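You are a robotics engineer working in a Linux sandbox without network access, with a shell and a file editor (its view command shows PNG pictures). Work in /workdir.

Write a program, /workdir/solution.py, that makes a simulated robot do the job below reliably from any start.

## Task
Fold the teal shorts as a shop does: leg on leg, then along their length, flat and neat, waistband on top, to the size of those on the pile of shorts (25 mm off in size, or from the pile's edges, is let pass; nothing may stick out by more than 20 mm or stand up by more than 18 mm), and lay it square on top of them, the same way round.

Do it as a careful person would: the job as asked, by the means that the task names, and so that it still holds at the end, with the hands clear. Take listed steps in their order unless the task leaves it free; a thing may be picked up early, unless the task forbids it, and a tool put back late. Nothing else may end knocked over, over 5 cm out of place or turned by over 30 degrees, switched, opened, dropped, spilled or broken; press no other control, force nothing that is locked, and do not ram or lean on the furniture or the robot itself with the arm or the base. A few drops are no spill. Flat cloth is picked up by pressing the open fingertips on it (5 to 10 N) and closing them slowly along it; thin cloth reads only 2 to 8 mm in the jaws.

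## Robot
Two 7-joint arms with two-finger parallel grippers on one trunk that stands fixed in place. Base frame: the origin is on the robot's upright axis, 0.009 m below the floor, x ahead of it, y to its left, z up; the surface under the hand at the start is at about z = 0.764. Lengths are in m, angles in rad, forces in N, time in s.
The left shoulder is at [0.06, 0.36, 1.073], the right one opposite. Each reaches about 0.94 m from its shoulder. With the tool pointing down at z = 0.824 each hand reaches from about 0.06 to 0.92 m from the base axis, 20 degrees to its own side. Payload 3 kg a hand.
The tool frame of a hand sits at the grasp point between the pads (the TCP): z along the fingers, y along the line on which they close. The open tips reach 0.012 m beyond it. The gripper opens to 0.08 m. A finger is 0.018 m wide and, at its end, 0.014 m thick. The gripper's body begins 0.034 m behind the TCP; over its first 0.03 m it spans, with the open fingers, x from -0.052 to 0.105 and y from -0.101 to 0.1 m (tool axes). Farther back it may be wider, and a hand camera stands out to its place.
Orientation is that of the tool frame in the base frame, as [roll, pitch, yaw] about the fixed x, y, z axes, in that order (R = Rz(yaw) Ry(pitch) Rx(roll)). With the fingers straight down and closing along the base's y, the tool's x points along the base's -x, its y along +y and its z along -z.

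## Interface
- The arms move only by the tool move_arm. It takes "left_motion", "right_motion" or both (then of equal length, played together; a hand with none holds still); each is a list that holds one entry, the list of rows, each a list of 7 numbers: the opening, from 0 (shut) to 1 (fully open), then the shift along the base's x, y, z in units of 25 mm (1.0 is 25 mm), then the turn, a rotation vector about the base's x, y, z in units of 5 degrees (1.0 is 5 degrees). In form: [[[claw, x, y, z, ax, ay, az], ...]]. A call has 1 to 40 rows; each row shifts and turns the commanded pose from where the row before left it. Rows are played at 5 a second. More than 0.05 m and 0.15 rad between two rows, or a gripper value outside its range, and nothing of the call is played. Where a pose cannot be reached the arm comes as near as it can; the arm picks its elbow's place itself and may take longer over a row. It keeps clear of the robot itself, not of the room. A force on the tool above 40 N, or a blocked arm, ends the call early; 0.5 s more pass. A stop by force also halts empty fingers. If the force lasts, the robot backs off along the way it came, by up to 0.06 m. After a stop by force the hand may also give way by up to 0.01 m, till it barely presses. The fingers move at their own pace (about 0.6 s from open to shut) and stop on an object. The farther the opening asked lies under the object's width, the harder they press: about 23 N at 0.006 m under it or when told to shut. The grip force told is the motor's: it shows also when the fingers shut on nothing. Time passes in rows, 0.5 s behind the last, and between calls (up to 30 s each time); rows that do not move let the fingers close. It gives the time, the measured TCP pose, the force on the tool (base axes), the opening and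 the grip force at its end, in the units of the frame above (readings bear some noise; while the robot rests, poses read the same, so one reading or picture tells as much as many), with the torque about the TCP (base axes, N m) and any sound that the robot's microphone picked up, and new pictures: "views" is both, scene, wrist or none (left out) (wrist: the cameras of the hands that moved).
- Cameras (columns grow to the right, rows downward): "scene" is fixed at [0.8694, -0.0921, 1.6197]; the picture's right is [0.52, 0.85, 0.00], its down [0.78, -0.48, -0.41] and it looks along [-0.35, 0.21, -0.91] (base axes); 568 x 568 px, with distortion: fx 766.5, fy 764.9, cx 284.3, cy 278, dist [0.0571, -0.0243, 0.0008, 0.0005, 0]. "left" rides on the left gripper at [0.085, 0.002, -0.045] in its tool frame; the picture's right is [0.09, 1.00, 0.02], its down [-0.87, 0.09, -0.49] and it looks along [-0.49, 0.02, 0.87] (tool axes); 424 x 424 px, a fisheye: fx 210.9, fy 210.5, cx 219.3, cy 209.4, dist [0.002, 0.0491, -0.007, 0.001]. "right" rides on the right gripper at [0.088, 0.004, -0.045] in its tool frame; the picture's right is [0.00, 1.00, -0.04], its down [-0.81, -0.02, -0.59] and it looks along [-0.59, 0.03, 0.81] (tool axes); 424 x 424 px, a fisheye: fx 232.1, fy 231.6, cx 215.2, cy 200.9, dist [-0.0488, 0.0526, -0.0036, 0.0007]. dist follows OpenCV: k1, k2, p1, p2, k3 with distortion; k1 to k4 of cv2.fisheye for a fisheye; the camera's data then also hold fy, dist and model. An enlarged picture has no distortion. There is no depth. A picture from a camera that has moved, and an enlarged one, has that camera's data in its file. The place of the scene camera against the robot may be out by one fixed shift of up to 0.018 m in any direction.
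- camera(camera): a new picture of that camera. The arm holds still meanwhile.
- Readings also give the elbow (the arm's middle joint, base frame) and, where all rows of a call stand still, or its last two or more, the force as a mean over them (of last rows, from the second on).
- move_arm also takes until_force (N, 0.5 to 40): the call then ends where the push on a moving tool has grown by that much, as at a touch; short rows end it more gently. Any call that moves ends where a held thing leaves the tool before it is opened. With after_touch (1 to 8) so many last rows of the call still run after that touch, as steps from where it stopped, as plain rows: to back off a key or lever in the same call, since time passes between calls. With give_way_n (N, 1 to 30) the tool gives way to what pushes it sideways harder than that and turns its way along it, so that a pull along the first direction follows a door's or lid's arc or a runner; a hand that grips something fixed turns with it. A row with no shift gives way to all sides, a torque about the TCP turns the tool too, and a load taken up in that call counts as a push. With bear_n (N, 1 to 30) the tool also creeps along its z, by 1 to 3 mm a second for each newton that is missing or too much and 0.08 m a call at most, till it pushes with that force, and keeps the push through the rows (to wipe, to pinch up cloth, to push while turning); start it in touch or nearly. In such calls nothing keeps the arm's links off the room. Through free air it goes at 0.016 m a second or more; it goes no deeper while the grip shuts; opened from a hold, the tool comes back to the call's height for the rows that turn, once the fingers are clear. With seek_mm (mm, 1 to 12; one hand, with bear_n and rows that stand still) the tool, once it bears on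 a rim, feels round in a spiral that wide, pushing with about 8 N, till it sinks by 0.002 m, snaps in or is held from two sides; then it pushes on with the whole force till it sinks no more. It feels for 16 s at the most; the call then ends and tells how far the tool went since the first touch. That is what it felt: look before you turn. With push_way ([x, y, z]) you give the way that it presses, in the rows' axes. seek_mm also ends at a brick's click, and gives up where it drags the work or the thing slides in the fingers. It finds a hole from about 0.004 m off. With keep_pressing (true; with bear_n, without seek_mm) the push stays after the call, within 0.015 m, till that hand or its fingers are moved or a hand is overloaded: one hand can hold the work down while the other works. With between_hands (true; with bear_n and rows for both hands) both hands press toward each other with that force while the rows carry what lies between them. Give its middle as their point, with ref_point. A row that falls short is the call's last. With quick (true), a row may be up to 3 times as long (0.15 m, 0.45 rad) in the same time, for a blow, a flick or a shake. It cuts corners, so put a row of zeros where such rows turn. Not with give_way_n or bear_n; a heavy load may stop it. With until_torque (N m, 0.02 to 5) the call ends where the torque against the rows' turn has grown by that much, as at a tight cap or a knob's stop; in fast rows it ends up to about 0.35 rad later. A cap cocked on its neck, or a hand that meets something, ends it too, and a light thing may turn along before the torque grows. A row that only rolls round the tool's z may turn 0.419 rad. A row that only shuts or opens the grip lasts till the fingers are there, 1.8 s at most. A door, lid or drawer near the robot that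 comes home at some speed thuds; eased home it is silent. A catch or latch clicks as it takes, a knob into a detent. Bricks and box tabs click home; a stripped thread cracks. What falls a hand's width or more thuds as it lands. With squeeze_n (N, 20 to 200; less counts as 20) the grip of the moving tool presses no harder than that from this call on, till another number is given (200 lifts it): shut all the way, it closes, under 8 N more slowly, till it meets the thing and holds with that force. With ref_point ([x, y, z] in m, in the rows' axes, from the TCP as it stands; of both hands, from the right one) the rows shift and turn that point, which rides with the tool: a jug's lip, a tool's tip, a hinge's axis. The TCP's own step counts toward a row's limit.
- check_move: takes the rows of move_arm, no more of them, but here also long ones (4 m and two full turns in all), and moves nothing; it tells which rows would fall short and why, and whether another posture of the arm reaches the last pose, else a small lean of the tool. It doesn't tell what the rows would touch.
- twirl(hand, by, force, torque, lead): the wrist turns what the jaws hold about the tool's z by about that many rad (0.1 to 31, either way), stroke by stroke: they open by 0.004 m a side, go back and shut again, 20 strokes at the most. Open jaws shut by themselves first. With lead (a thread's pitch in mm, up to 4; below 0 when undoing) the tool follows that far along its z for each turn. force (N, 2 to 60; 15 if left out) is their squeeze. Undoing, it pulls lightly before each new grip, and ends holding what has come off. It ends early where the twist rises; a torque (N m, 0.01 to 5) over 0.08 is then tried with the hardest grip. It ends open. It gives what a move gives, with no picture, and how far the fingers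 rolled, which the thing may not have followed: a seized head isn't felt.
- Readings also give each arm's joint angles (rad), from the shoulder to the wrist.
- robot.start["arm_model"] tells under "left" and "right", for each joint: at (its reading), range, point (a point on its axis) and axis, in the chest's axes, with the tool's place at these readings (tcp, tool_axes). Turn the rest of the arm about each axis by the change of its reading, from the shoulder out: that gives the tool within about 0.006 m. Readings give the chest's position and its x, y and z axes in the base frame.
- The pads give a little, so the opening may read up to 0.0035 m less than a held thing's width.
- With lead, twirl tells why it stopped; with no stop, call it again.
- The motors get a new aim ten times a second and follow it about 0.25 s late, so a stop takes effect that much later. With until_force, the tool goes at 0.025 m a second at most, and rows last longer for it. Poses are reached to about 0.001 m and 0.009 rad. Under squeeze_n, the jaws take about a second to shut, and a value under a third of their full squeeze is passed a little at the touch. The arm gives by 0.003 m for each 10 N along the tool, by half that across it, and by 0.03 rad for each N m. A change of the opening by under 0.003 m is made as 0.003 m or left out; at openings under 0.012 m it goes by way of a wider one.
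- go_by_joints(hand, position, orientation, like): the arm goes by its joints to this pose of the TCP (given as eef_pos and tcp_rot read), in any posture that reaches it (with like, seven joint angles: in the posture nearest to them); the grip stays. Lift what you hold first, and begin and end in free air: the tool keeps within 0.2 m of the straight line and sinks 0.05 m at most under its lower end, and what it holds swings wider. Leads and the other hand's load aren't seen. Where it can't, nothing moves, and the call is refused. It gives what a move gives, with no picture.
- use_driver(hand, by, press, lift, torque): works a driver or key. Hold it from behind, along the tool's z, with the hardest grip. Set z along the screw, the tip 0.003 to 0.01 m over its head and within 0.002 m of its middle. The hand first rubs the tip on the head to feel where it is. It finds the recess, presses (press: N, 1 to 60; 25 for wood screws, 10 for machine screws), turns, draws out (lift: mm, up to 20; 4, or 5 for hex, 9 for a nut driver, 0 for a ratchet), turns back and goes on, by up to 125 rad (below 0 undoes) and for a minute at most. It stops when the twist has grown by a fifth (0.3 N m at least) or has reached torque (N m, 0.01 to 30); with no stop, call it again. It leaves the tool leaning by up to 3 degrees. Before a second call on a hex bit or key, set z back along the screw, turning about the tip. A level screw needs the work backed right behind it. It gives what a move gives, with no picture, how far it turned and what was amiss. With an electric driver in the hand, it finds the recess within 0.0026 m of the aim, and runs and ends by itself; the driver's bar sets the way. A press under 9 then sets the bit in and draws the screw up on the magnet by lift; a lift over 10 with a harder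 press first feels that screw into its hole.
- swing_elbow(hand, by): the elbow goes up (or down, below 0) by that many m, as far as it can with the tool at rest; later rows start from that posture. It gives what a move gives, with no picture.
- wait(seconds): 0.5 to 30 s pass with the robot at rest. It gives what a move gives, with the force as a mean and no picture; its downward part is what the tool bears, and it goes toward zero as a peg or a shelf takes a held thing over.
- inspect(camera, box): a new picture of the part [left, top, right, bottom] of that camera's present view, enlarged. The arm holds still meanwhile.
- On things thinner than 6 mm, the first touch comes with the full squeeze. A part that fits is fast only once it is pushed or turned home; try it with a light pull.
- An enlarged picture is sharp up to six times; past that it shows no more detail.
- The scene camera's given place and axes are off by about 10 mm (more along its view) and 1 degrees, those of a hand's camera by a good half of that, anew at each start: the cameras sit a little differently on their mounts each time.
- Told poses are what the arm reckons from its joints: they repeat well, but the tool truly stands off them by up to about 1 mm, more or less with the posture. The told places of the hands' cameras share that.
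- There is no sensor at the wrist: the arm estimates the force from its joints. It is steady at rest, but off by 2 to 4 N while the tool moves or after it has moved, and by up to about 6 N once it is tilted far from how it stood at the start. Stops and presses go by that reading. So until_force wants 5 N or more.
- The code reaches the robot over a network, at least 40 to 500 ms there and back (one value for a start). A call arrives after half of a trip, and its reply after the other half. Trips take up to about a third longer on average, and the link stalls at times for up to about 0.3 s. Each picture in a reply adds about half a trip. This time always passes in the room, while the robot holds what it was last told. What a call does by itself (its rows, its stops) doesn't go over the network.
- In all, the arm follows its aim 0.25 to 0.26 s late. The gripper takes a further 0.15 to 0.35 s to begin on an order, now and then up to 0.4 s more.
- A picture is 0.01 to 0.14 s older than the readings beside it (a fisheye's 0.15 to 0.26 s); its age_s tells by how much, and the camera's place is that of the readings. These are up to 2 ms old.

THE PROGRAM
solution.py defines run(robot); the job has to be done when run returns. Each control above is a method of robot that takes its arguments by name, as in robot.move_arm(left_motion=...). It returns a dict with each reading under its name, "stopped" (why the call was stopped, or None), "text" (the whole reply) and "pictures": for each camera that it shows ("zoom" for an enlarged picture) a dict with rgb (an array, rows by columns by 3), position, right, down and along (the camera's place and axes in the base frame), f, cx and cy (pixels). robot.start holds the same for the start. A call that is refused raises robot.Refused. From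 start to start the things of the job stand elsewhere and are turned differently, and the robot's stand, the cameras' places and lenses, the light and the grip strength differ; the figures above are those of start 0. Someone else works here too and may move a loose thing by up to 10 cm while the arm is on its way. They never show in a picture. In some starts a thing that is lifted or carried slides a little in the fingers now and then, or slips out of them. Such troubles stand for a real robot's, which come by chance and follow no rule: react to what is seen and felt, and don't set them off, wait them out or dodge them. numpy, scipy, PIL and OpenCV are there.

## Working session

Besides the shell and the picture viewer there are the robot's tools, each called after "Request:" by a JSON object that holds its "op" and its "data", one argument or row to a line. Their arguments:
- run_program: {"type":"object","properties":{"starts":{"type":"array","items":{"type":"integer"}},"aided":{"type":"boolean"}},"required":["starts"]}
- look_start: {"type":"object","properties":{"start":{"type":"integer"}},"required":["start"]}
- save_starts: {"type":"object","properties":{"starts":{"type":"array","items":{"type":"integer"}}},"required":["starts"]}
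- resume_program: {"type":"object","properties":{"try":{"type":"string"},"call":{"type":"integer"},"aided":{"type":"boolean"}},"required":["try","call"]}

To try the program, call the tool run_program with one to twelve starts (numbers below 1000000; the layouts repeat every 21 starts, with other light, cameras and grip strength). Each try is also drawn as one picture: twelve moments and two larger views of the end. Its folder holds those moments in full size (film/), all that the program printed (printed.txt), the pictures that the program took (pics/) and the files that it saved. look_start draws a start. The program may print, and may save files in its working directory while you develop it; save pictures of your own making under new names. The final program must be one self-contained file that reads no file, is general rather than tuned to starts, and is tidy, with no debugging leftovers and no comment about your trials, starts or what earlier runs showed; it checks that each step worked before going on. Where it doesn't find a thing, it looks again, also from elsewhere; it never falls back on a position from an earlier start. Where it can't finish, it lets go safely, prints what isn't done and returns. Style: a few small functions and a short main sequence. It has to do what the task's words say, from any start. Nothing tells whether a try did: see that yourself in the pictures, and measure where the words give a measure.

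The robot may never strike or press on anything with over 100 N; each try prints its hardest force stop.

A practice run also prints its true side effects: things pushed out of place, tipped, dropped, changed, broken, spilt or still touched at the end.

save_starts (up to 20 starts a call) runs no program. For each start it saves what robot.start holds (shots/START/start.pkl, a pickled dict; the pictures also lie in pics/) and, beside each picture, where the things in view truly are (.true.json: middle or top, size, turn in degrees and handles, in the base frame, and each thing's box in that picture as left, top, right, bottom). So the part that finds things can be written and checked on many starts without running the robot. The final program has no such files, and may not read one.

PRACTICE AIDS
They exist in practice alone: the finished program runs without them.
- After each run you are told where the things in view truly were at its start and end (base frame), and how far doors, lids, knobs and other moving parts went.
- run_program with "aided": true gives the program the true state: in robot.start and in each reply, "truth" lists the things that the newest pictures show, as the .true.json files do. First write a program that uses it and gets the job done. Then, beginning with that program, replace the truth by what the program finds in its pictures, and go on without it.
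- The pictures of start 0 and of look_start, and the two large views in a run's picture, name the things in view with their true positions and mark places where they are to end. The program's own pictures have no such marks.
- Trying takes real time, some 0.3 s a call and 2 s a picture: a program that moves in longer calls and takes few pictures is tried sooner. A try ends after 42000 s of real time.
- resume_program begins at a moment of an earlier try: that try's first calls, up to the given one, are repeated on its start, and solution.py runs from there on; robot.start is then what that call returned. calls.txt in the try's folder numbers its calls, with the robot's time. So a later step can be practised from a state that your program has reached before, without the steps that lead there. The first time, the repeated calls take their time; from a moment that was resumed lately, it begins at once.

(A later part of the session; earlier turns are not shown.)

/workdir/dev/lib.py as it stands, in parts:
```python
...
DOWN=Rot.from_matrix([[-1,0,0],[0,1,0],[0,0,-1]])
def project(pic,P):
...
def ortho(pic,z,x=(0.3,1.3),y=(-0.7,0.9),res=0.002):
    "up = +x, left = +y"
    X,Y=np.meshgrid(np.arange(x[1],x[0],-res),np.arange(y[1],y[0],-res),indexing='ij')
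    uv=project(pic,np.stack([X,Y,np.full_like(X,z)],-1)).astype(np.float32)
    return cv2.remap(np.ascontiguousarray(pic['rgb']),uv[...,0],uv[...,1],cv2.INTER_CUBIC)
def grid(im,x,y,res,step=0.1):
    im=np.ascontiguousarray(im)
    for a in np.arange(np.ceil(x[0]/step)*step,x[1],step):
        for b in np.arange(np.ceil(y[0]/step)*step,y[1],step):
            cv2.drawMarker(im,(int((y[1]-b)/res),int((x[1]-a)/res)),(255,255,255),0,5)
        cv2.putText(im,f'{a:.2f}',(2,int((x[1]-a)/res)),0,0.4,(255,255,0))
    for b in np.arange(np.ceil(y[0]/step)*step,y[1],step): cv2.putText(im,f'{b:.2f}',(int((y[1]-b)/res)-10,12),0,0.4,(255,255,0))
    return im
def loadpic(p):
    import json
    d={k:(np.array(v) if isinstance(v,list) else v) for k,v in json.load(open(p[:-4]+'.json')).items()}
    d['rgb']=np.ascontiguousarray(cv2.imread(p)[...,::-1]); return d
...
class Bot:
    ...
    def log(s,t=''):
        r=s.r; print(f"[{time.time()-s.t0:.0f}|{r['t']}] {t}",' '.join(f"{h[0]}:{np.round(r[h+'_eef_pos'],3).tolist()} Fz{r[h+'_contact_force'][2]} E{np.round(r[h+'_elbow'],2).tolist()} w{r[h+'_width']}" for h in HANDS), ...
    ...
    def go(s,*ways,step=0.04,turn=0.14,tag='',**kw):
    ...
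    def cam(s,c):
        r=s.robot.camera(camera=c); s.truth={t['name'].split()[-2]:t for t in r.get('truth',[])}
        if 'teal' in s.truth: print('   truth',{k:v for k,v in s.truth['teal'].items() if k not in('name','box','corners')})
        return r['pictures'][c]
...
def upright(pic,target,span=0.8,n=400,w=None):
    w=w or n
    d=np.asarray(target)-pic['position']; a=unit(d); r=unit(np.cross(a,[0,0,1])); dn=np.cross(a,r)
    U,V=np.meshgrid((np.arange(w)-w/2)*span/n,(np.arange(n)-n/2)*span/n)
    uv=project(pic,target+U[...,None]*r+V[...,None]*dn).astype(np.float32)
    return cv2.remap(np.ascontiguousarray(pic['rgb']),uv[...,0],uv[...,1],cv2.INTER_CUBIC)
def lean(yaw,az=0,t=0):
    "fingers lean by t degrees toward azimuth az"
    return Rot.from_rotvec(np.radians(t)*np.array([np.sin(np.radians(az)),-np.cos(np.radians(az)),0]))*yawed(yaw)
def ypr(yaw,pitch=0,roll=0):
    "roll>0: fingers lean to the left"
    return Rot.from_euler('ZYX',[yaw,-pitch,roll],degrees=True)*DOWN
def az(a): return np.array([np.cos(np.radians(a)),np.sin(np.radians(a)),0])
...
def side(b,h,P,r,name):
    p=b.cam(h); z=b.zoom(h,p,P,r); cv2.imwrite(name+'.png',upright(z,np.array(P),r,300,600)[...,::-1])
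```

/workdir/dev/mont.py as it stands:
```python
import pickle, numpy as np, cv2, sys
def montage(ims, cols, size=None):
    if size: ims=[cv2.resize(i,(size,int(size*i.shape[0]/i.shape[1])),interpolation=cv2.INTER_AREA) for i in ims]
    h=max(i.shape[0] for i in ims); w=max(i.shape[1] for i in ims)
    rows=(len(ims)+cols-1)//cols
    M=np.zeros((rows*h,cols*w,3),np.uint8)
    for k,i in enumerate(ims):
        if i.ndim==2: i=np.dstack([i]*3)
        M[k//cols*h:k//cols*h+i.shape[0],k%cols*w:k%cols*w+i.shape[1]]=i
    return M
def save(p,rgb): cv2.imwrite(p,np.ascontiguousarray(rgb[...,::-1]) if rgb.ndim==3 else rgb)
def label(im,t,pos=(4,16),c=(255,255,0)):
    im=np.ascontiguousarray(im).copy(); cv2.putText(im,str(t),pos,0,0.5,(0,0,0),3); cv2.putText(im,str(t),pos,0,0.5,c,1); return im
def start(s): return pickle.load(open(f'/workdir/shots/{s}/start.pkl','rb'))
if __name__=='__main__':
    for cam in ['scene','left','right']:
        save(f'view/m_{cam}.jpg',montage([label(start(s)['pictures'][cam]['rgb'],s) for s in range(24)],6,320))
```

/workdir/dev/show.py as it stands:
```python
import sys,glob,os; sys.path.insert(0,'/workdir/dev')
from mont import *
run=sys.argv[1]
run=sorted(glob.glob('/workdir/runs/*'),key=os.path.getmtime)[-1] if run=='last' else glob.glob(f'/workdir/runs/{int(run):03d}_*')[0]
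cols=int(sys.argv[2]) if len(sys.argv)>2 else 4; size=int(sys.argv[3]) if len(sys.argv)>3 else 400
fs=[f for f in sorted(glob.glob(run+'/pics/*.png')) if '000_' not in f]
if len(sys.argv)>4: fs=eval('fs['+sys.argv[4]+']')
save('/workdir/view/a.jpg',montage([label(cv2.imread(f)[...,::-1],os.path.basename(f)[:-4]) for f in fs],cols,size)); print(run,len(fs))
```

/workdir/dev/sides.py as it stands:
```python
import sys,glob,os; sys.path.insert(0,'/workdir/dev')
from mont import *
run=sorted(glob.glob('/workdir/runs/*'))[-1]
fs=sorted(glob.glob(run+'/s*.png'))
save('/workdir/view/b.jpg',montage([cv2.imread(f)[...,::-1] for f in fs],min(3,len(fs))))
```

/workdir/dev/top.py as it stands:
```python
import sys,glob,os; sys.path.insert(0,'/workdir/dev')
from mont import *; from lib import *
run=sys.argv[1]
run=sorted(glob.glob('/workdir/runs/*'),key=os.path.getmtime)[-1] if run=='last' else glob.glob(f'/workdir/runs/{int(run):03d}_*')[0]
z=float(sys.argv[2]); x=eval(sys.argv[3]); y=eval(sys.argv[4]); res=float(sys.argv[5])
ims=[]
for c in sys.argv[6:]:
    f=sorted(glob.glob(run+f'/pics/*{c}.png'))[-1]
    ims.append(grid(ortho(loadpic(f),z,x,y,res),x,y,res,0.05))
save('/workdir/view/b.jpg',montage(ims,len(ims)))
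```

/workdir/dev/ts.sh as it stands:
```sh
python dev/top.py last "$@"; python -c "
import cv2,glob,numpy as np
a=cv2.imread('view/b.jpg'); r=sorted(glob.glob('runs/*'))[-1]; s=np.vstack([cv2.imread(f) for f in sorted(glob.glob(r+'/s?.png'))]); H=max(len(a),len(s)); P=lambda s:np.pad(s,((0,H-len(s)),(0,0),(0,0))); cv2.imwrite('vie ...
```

View /workdir/view/a.jpg

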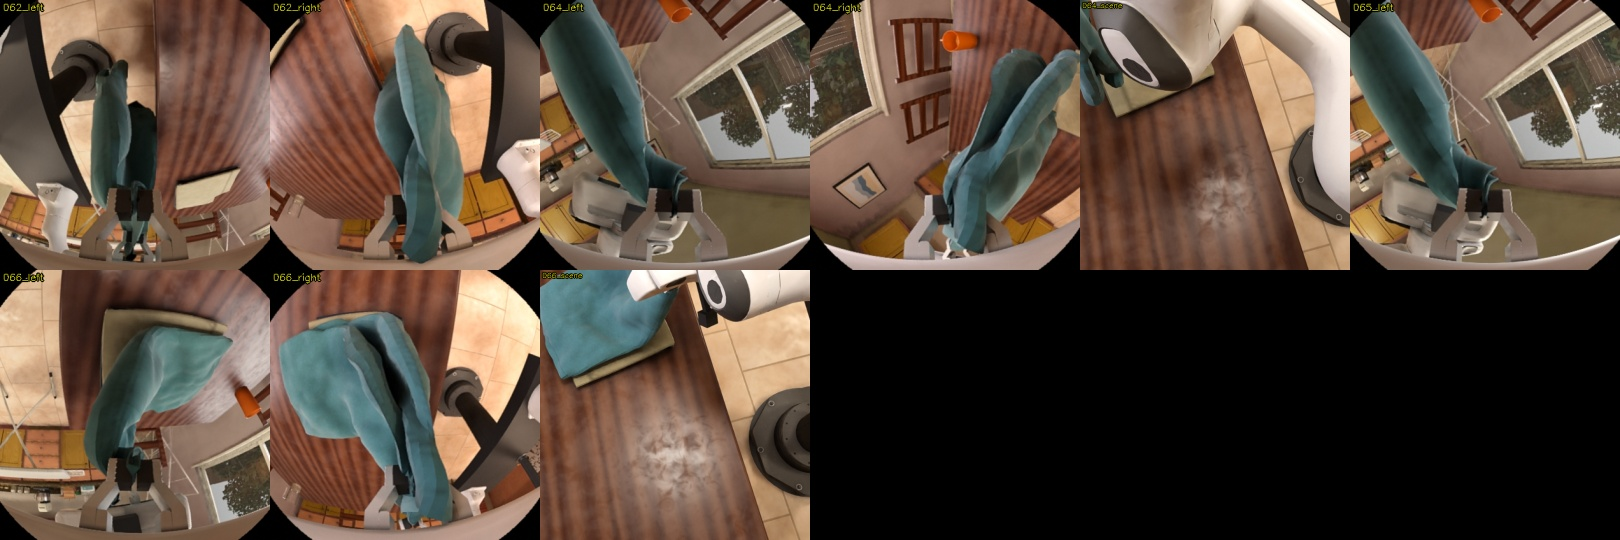

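View /workdir/view/b.jpg

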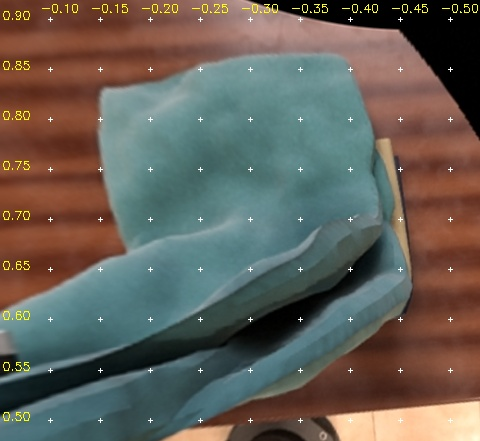

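```bash
cd /workdir && cat > solution.py <<'E'
import sys; sys.path.insert(0,'/workdir/dev')
from lib import *
def run(robot):
    b=Bot(robot); zt=0.746; b.claw={'left':0,'right':0}
    N=np.array([0.554,-0.192,0.777]); u=az(14); v=az(-76)
    def pair(s,h,t,a=-76,tr=0): return {'left':(N+s*u+h*Z+v*0.015,lean(-70,a,t)),'right':(N+s*u+h*Z+v*0.16,lean(104,104-tr,25))}
    b.go(pair(0,0.22,25),pair(-0.235,0.06,25),step=0.03,views='both')
    b.cam('left')
    b.go(pair(-0.12,0.15,25),pair(0.02,0.2,25),pair(0.14,0.16,32,-55,15),pair(0.21,0.09,45,-50,25),pair(0.225,0.055,48,-52,25),step=0.03,views='both')
    b.go({'left':(None,None,0.4),'right':(None,None,0.4),'n':1},pair(0.23,0.14,50,-45,28))
    b.go({'left':([0.68,0.05,zt+0.14],ypr(-90,55)),'right':([0.72,-0.3,zt+0.3],ypr(0,-25))},views='both')
    side(b,'left',N+0.13*u,0.2,'s0')
E
```

```text
(no output)
```

Request:
{"op": "resume_program", "data": {
  "try": "028_start1",
  "call": 45,
  "aided": true
}}

```text
start 1: the program ran to its end; ended at 112 s after 7 calls; force stops 0; side effects: none; picture: runs/029_start1/film.png
truly, at the start (base frame, m): teal shorts middle [0.695, 0.125, 0.778], its own corners (two of the hem, then the upper outer ends) [[0.644, 0.16, 0.747], [0.673, 0.052, 0.747], [0.651, 0.033, 0.772], [0.601, 0.159, 0.751]], the middle of its top edge [0.694, 0.039, 0.791], 19% lying open; folded beige shorts middle [0.712, -0.297, 0.769]; folded blue shorts middle [0.708, -0.304, 0.754]
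truly, at the end (base frame, m): teal shorts middle [0.687, -0.285, 0.791], its own corners (two of the hem, then the upper outer ends) [[0.736, -0.386, 0.797], [0.759, -0.363, 0.79], [0.846, -0.3, 0.785], [0.845, -0.315, 0.827]], the middle of its top edge [0.83, -0.14, 0.785], 29% lying open; folded beige shorts middle [0.712, -0.297, 0.769]; folded blue shorts middle [0.708, -0.304, 0.753]
[57|99.6]  l:[0.33, -0.263, 0.837] Fz1.4 E[0.27, 0.18, 1.25] w0.0034 r:[0.365, -0.406, 0.837] Fz0.8 E[0.12, -0.39, 1.39] w0.0065  
   truth {'centre': [0.513, -0.328, 0.781], 'top_z': 0.865, 'own_corners': [[0.728, -0.384, 0.803], [0.754, -0.365, 0.8], [0.367, -0.403, 0.831], [0.364, -0.431, 0.863]], 'lies_open': 0.42, 'neck': [0.327, -0.253, 0.828]}
[134|105.0]  l:[0.776, -0.152, 0.833] Fz1.0 E[0.37, 0.25, 1.06] w0.0031 r:[0.812, -0.293, 0.833] Fz0.8 E[0.36, -0.29, 1.18] w0.0065  
[159|107.8]  l:[0.781, -0.151, 0.917] Fz1.7 E[0.36, 0.25, 1.13] w0.0322 r:[0.816, -0.293, 0.916] Fz1.4 E[0.34, -0.29, 1.22] w0.0324  
[164|111.5]  l:[0.68, 0.05, 0.887] Fz1.2 E[0.34, 0.52, 1.08] w0.0322 r:[0.719, -0.3, 1.047] Fz0.9 E[0.34, -0.27, 1.22] w0.0324  
   truth {'centre': [0.687, -0.285, 0.791], 'top_z': 0.831, 'own_corners': [[0.736, -0.386, 0.797], [0.759, -0.363, 0.79], [0.846, -0.3, 0.785], [0.845, -0.315, 0.827]], 'lies_open': 0.29, 'neck': [0.83, -0.14, 0.785]}
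```

```bash
cd /workdir && python dev/show.py last 6 270 -12:; sh dev/ts.sh 0.79 0.48,0.92 -0.53,-0.05 0.001 right
```

```text
/workdir/runs/029_start1 12
```

View /workdir/view/a.jpg

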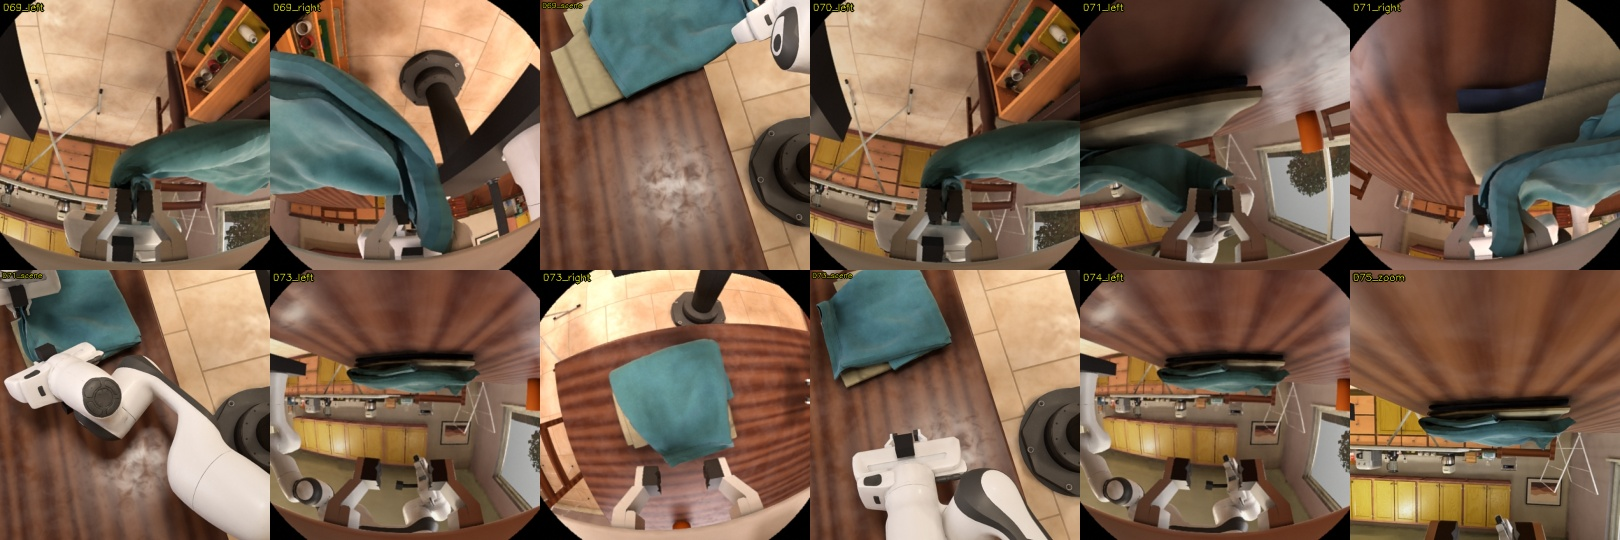

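View /workdir/view/b.jpg

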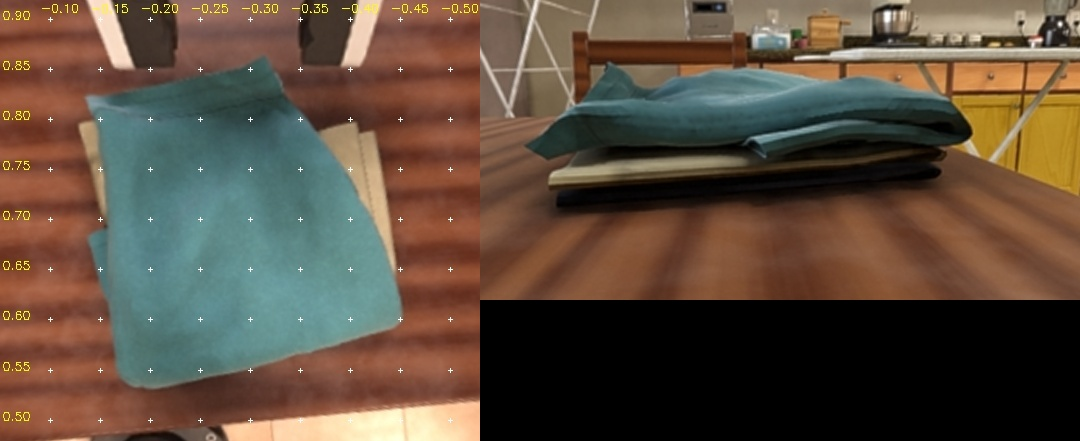

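```bash
cd /workdir && cat > solution.py <<'E'
import sys; sys.path.insert(0,'/workdir/dev')
from lib import *
def run(robot):
    b=Bot(robot); zt=0.746
    N=np.array([0.554,-0.192,0.777]); u=az(14); v=az(-76)
    def P(s,t,h): return N+s*u+t*v+h*Z
    def look(k):
        b.go({'right':(P(0.13,0.42,0.2),ypr(104,20))},{'right':(P(0.13,0.42,0.1),ypr(104,55))})
        side(b,'right',P(0.13,0.22,0.02),0.2,f's{k}')
        side(b,'left',P(0.13,0.0,0.02),0.2,f's{k+1}')
        b.go({'right':(P(0.13,0.4,0.2),ypr(104,20))})
    look(0)
    W=[]
    for s,t in [(0.26,0.17),(0.2,0.19),(0.14,0.22),(0.08,0.24),(0.02,0.25),(0.015,0.17),(0.08,0.16),(0.15,0.14)]:
        W+=[{'right':(P(s,t,0.075),ypr(104),0.15)},{'right':(P(s,t,0.035),)},{'right':(P(s,t,0.018),)},{'right':(),'n':1}]
        b.go(*W); W=[{'right':(P(s,t,0.075),)}]
    b.go(*W,{'right':(P(0.13,0.3,0.2),)})
    look(2)
E
```

```text
(no output)
```

Request:
{"op": "resume_program", "data": {
  "try": "029_start1",
  "call": 50,
  "aided": true
}}

```text
start 1: the program crashed; ended at 116 s after 1 calls; force stops 0; side effects: none; picture: runs/030_start1/film.png
truly, at the start (base frame, m): teal shorts middle [0.695, 0.125, 0.778], its own corners (two of the hem, then the upper outer ends) [[0.644, 0.16, 0.747], [0.673, 0.052, 0.747], [0.651, 0.033, 0.772], [0.601, 0.159, 0.751]], the middle of its top edge [0.694, 0.039, 0.791], 19% lying open; folded beige shorts middle [0.712, -0.297, 0.769]; folded blue shorts middle [0.708, -0.304, 0.754]
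truly, at the end (base frame, m): teal shorts middle [0.687, -0.285, 0.791], its own corners (two of the hem, then the upper outer ends) [[0.736, -0.386, 0.797], [0.759, -0.363, 0.79], [0.846, -0.3, 0.785], [0.845, -0.315, 0.827]], the middle of its top edge [0.83, -0.14, 0.785], 29% lying open; folded beige shorts middle [0.712, -0.297, 0.769]; folded blue shorts middle [0.708, -0.304, 0.753]
[4|115.9]  l:[0.681, 0.05, 0.887] Fz0.8 E[0.34, 0.52, 1.08] w0.0322 r:[0.782, -0.567, 0.963] Fz0.0 E[0.36, -0.48, 1.12] w0.0324  ['right hand out of reach, approached as far as the arm can: row 15 (row 15: the arm is stretched; short by 0.007 m and 0.052 rad)']
Traceback (most recent call last):
  File "solution.py", line 12, in run
    look(0)
    ~~~~^^^
  File "solution.py", line 8, in look
    b.go({'right':(P(0.13,0.42,0.2),ypr(104,20))},{'right':(P(0.13,0.42,0.1),ypr(104,55))})
    ~~~~^^^^^^^^^^^^^^^^^^^^^^^^^^^^^^^^^^^^^^^^^^^^^^^^^^^^^^^^^^^^^^^^^^^^^^^^^^^^^^^^^^^
  File "/workdir/dev/lib.py", line 81, in go
    if 'out of reach' in s.r['text'] and s.strict: raise Exception('short')
                                                   ^^^^^^^^^^^^^^^^^^^^^^^^
Exception: short
```

```bash
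cd /workdir && sed -i 's/min(3,len(fs))/min(2,len(fs))/' dev/sides.py && python dev/sides.py; cut -c1-10,70-140 runs/030*/printed.txt
```

```text
[4|115.9] :[0.782, -0.567, 0.963] Fz0.0 E[0.36, -0.48, 1.12] w0.0324  ['right han
Traceback 
  File "<f
  File "<f
  File "/o
    got = 
  File "so
    look(0
    ~~~~^^
  File "so
    b.go({42,0.1),ypr(104,55))})
    ~~~~^^^^^^^^^^^^^^^^^^^^^^^^
  File "/w
    if 'ouhort')
          ^^^^^^
Exception:Traceback (most recent call last):
  File "/workdir/dev/sides.py", line 5, in <module>
    save('/workdir/view/b.jpg',montage([cv2.imread(f)[...,::-1] for f in fs],min(2,len(fs))))
                               ~~~~~~~^^^^^^^^^^^^^^^^^^^^^^^^^^^^^^^^^^^^^^^^^^^^^^^^^^^^^^
  File "/workdir/dev/mont.py", line 4, in montage
    h=max(i.shape[0] for i in ims); w=max(i.shape[1] for i in ims)
ValueError: max() iterable argument is empty
```

View /workdir/view/b.jpg

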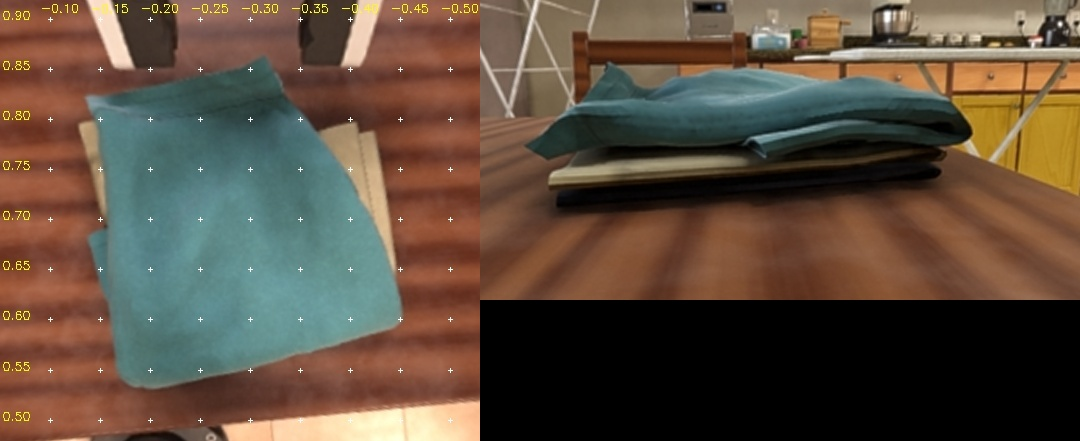

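```bash
cd /workdir && python - <<'E'
s=open('solution.py').read()
a=s.index("        b.go({'right':(P(0.13,0.42,0.2)"); e=s.index("    look(0)")
s=s[:a]+"""        b.go({'right':(P(-0.12,0.14,0.2),ypr(14,20))},{'right':(P(-0.17,0.14,0.08),ypr(14,55))})
        side(b,'right',P(0.05,0.14,0.02),0.2,f's{k}')
        side(b,'left',P(0.13,0.0,0.02),0.2,f's{k+1}')
        b.go({'right':(P(-0.1,0.14,0.16),ypr(14,20))})
"""+s[e:]
open('solution.py','w').write(s)
E
```

```text
(no output)
```

Request:
{"op": "resume_program", "data": {
  "try": "029_start1",
  "call": 50,
  "aided": true
}}

```text
start 1: the program ran to its end; ended at 147 s after 21 calls; force stops 0; side effects: none; picture: runs/031_start1/film.png
truly, at the start (base frame, m): teal shorts middle [0.695, 0.125, 0.778], its own corners (two of the hem, then the upper outer ends) [[0.644, 0.16, 0.747], [0.673, 0.052, 0.747], [0.651, 0.033, 0.772], [0.601, 0.159, 0.751]], the middle of its top edge [0.694, 0.039, 0.791], 19% lying open; folded beige shorts middle [0.712, -0.297, 0.769]; folded blue shorts middle [0.708, -0.304, 0.754]
truly, at the end (base frame, m): teal shorts middle [0.687, -0.286, 0.787], its own corners (two of the hem, then the upper outer ends) [[0.742, -0.391, 0.782], [0.753, -0.365, 0.782], [0.854, -0.305, 0.78], [0.856, -0.32, 0.799]], the middle of its top edge [0.83, -0.14, 0.785], 29% lying open; folded beige shorts middle [0.712, -0.297, 0.768]; folded blue shorts middle [0.708, -0.304, 0.753]
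, -0.369, 0.857] Fz2.8 E[0.12, -0.27, 1.38] w0.0324  
   truth {'centre': [0.687, -0.285, 0.791], 'top_z': 0.831, 'own_corners': [[0.736, -0.386, 0.797], [0.759, -0.363, 0.79], [0.846, -0.3, 0.785], [0.845, -0.315, 0.827]], 'lies_open': 0.29, 'neck': [0.83, -0.14, 0.785]}
   truth {'centre': [0.687, -0.285, 0.791], 'top_z': 0.831, 'own_corners': [[0.736, -0.386, 0.797], [0.759, -0.363, 0.79], [0.846, -0.3, 0.785], [0.845, -0.315, 0.827]], 'lies_open': 0.29, 'neck': [0.83, -0.14, 0.785]}
[7|118.0]  l:[0.68, 0.05, 0.887] Fz1.1 E[0.34, 0.52, 1.08] w0.0322 r:[0.49, -0.352, 0.937] Fz1.2 E[0.08, -0.26, 1.38] w0.0324  
[17|122.1]  l:[0.68, 0.05, 0.887] Fz1.6 E[0.34, 0.52, 1.08] w0.0322 r:[0.848, -0.294, 0.794] Fz1.8 E[0.39, -0.39, 1.08] w0.0134  
[40|124.7]  l:[0.681, 0.05, 0.887] Fz0.7 E[0.34, 0.52, 1.08] w0.0322 r:[0.794, -0.328, 0.795] Fz1.2 E[0.36, -0.47, 1.14] w0.0106  
[63|126.7]  l:[0.68, 0.05, 0.887] Fz0.9 E[0.35, 0.52, 1.08] w0.0322 r:[0.744, -0.371, 0.796] Fz3.5 E[0.33, -0.52, 1.18] w0.0103  
[82|128.8]  l:[0.681, 0.05, 0.887] Fz-0.2 E[0.34, 0.52, 1.08] w0.0322 r:[0.689, -0.405, 0.796] Fz1.7 E[0.29, -0.55, 1.2] w0.0103  
[102|130.8]  l:[0.681, 0.05, 0.887] Fz0.6 E[0.34, 0.52, 1.08] w0.0322 r:[0.634, -0.43, 0.795] Fz2.8 E[0.25, -0.57, 1.23] w0.0106  
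[122|133.1]  l:[0.681, 0.05, 0.887] Fz2.1 E[0.34, 0.52, 1.08] w0.0322 r:[0.61, -0.353, 0.794] Fz3.2 E[0.27, -0.54, 1.25] w0.0103  
[147|135.2]  l:[0.68, 0.05, 0.887] Fz2.2 E[0.34, 0.52, 1.08] w0.0322 r:[0.67, -0.328, 0.796] Fz4.1 E[0.3, -0.52, 1.22] w0.0106  
[174|137.2]  l:[0.681, 0.05, 0.887] Fz1.0 E[0.35, 0.52, 1.08] w0.0322 r:[0.733, -0.292, 0.794] Fz2.2 E[0.34, -0.49, 1.18] w0.0106  
[191|139.5]  l:[0.681, 0.05, 0.887] Fz1.0 E[0.34, 0.52, 1.08] w0.0322 r:[0.752, -0.451, 0.977] Fz-0.6 E[0.28, -0.53, 1.24] w0.0106  
[194|144.1]  l:[0.68, 0.05, 0.887] Fz0.9 E[0.34, 0.52, 1.08] w0.0322 r:[0.423, -0.368, 0.856] Fz2.9 E[0.12, -0.25, 1.37] w0.0106  
   truth {'centre': [0.687, -0.286, 0.787], 'top_z': 0.816, 'own_corners': [[0.742, -0.391, 0.782], [0.753, -0.365, 0.782], [0.854, -0.305, 0.78], [0.856, -0.32, 0.799]], 'lies_open': 0.29, 'neck': [0.83, -0.14, 0.785]}
   truth {'centre': [0.687, -0.286, 0.787], 'top_z': 0.816, 'own_corners': [[0.742, -0.391, 0.782], [0.753, -0.365, 0.782], [0.854, -0.305, 0.78], [0.856, -0.32, 0.799]], 'lies_open': 0.29, 'neck': [0.83, -0.14, 0.785]}
[199|146.9]  l:[0.68, 0.05, 0.887] Fz2.5 E[0.35, 0.52, 1.08] w0.0322 r:[0.491, -0.353, 0.938] Fz0.6 E[0.08, -0.25, 1.38] w0.0106
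```

```bash
cd /workdir && python dev/sides.py
```

```text
(no output)
```

View /workdir/view/b.jpg

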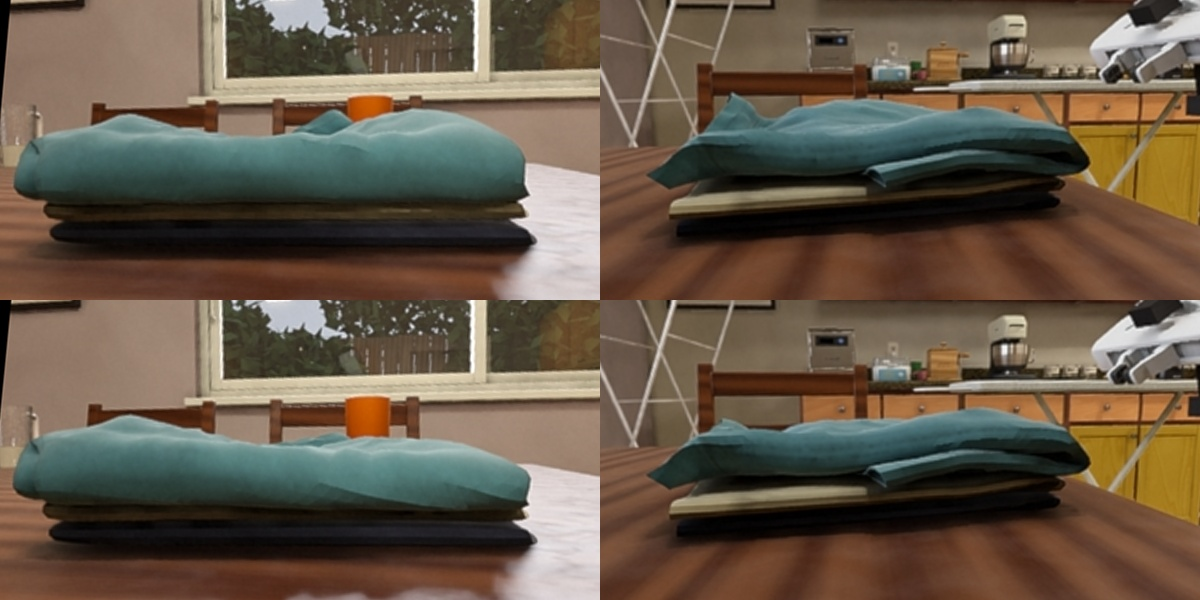

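```bash
cd /workdir && python - <<'E'
import sys,json,glob; sys.path.insert(0,'dev')
from lib import *; from mont import *
ims=[]
for s in (0,2,5,12):
    p=start(s)['pictures']['scene']
    T={t['name']:t for f in glob.glob(f'shots/{s}/pics/*.true.json') for t in json.load(open(f))['things']}['teal shorts']
    c=np.array(T['centre']); x=(c[0]-.18,c[0]+.18); y=(c[1]-.2,c[1]+.2)
    p['rgb']=p['rgb'].copy()
    for k,q in enumerate(T['own_corners']+[T['neck']]): cv2.circle(p['rgb'],tuple(project(p,q).astype(int)),2,[(255,0,0),(255,0,0),(255,255,0),(255,255,0),(255,0,255)][k],-1)
    ims.append(grid(ortho(p,c[2],x,y,0.001),x,y,0.001)[:360,:400])
fs=sorted(glob.glob('runs/007_start1/pics/*right.png'))[1:]+sorted(glob.glob('runs/006_start1/pics/*right.png'))[-3:]+sorted(glob.glob('runs/006_start43/pics/*right.png'))[-3:]
B=montage([upright(loadpic(f),np.array([.55,.25,1.1]),0.8,360,160) for f in fs[-10:]],10)
save('view/a.jpg',np.vstack([montage(ims,4),B]))
E
```

```text
(no output)
```

View /workdir/view/a.jpg

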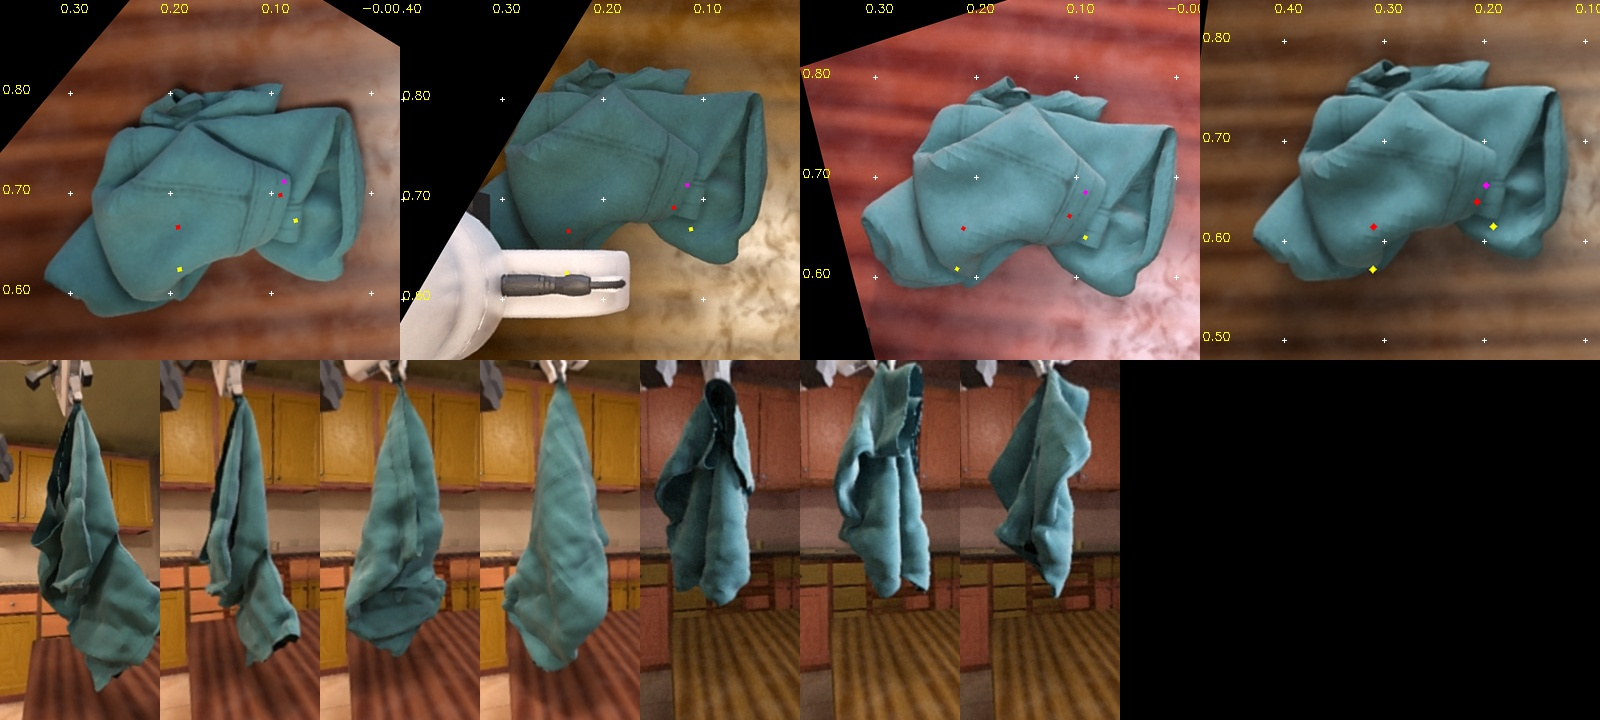

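```bash
cd /workdir && cat > /tmp/t.py <<'E'
import sys,json,glob; sys.path.insert(0,'dev')
from lib import *; from mont import *
ims=[]
for s in range(40):
    for c in ('left',):
        p=start(s)['pictures'][c]
        L=np.log(cv2.GaussianBlur(p['rgb'].astype(np.float32),(0,0),0.8)+12)
        a=L[...,1]-L[...,0]; b=L[...,2]-L[...,1]
        m=(a>0.06)&(a+b>0.03)&(b<0.8*a+0.1)
        im=p['rgb'].copy(); cs,_=cv2.findContours(m.astype(np.uint8),cv2.RETR_LIST,cv2.CHAIN_APPROX_NONE); cv2.drawContours(im,cs,-1,(255,0,255),1)
        core=cv2.erode(m.astype(np.uint8),np.ones((7,7)))>0
        if s%3==0: print(s,np.percentile(a[core],[2,50,98]).round(2),np.percentile(b[core],[2,50,98]).round(2))
        ims.append(label(im,s))
save('view/a.jpg',montage(ims[:32],8,230))
E
python /tmp/t.py
```

```text
0 [0.23 0.38 0.43] [-0.04  0.01  0.06]
3 [0.26 0.41 0.48] [-0.03  0.01  0.03]
6 [0.14 0.24 0.28] [-0.03  0.01  0.04]
9 [0.12 0.24 0.29] [-0.09 -0.04  0.03]
12 [0.28 0.42 0.49] [-0.09 -0.04 -0.  ]
15 [0.23 0.34 0.4 ] [-0.07 -0.02  0.02]
18 [0.12 0.44 0.52] [-0.12 -0.08  0.02]
21 [0.29 0.43 0.53] [-0.12 -0.09 -0.07]
24 [0.23 0.37 0.43] [-0.05 -0.    0.01]
27 [0.25 0.36 0.4 ] [-0.19 -0.13 -0.07]
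30 [0.19 0.33 0.39] [-0.05  0.    0.05]
33 [0.22 0.35 0.4 ] [-0.05 -0.01  0.01]
36 [0.1  0.39 0.43] [-0.13 -0.09 -0.05]
39 [0.26 0.35 0.42] [-0.15 -0.1  -0.09]
```

View /workdir/view/a.jpg

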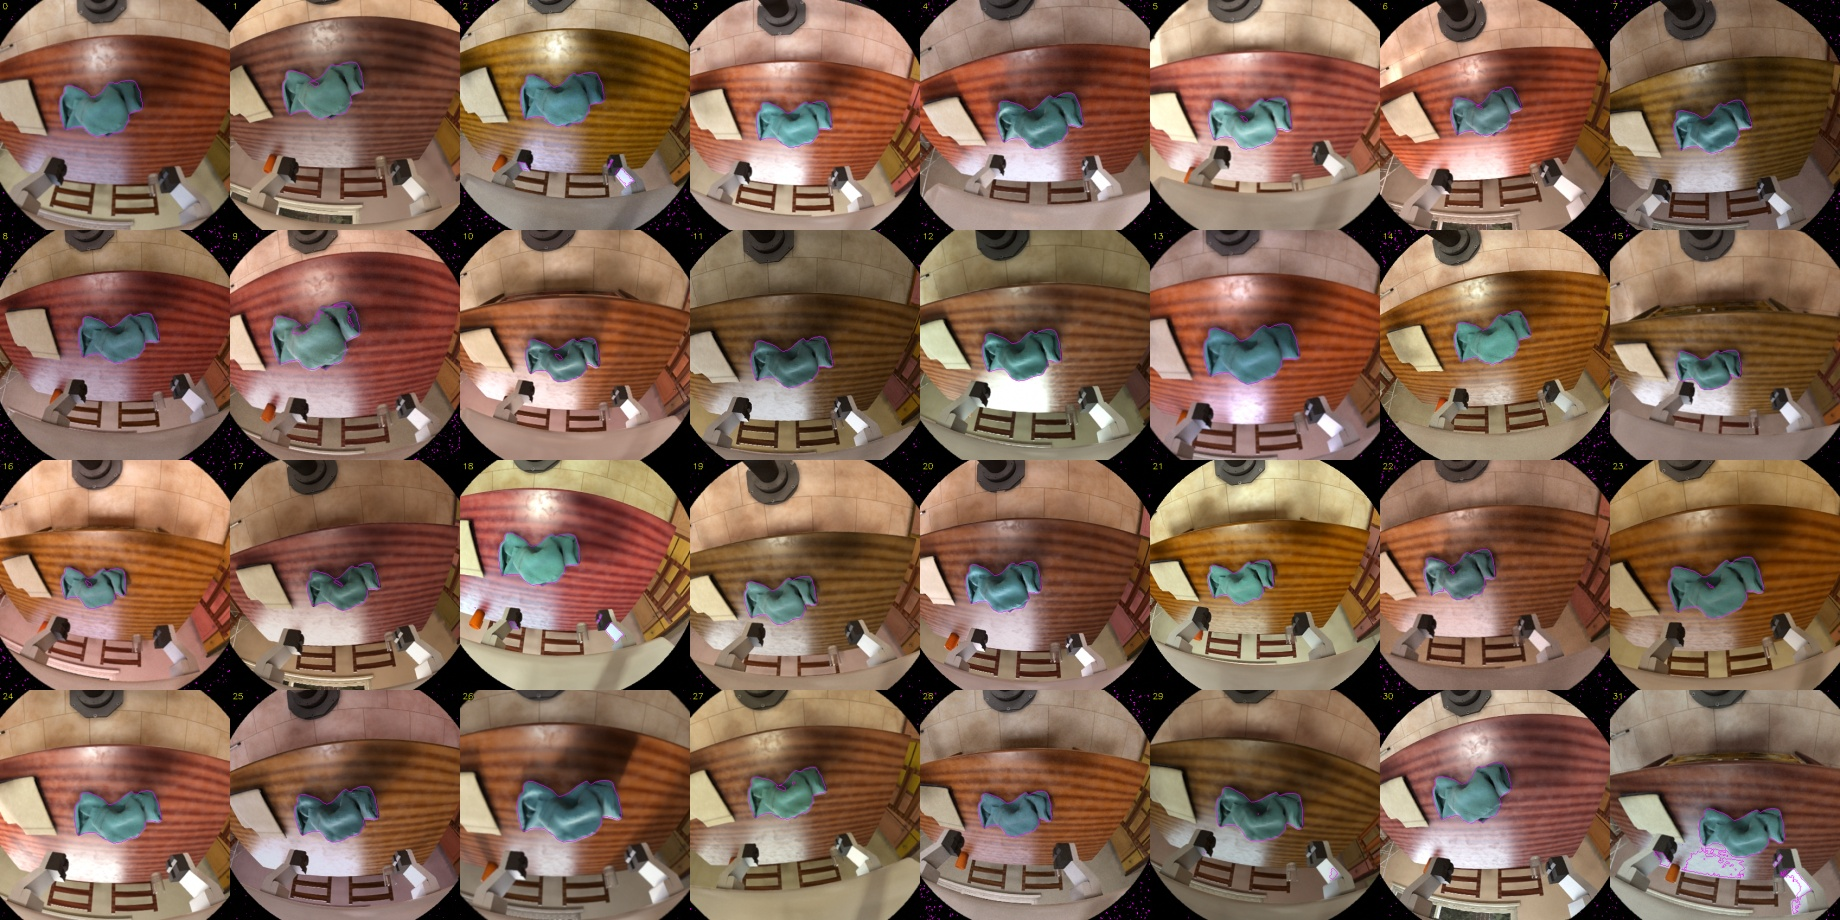

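```bash
cd /workdir && cat > solution.py <<'E'
import sys; sys.path.insert(0,'/workdir/dev')
from lib import *
def run(robot):
    b=Bot(robot)
    b.go({'left':([0.62,0.2,1.12],DOWN,0.6),'right':([0.62,-0.22,1.12],DOWN)},views='wrist')
    b.cam('right'); T=b.truth['beige']; c=np.array(T['centre']); print('PILE',T)
    b.go({'right':(c+[0,0,0.3],ypr(90,0))},views='wrist')
    b.go({'right':(c+[-0.03,0,0.3],ypr(179,-10))},views='wrist')
    b.go({'right':([0.5,-0.5,1.1],ypr(90,0))})
    b.go({'left':(c+[-0.05,0.18,0.3],ypr(-80,0))},views='wrist')
    b.go({'left':([0.6,0.55,0.95],DOWN)},{'left':([0.6,0.55,0.81],)})
    b.go({'left':([0.6,0.55,0.72],)},step=0.004,until_force=5)
    print(b.r['left_eef_pos'],b.r['left_contact_force'])
    b.go({'left':(),'n':8},bear_n=6)
    print('TOUCH',b.r['left_eef_pos'],b.r['left_contact_force'],b.r.get('left_mean force'),T['top_z'])
    b.go({'left':(None,None,0),'n':1})
E
```

```text
(no output)
```

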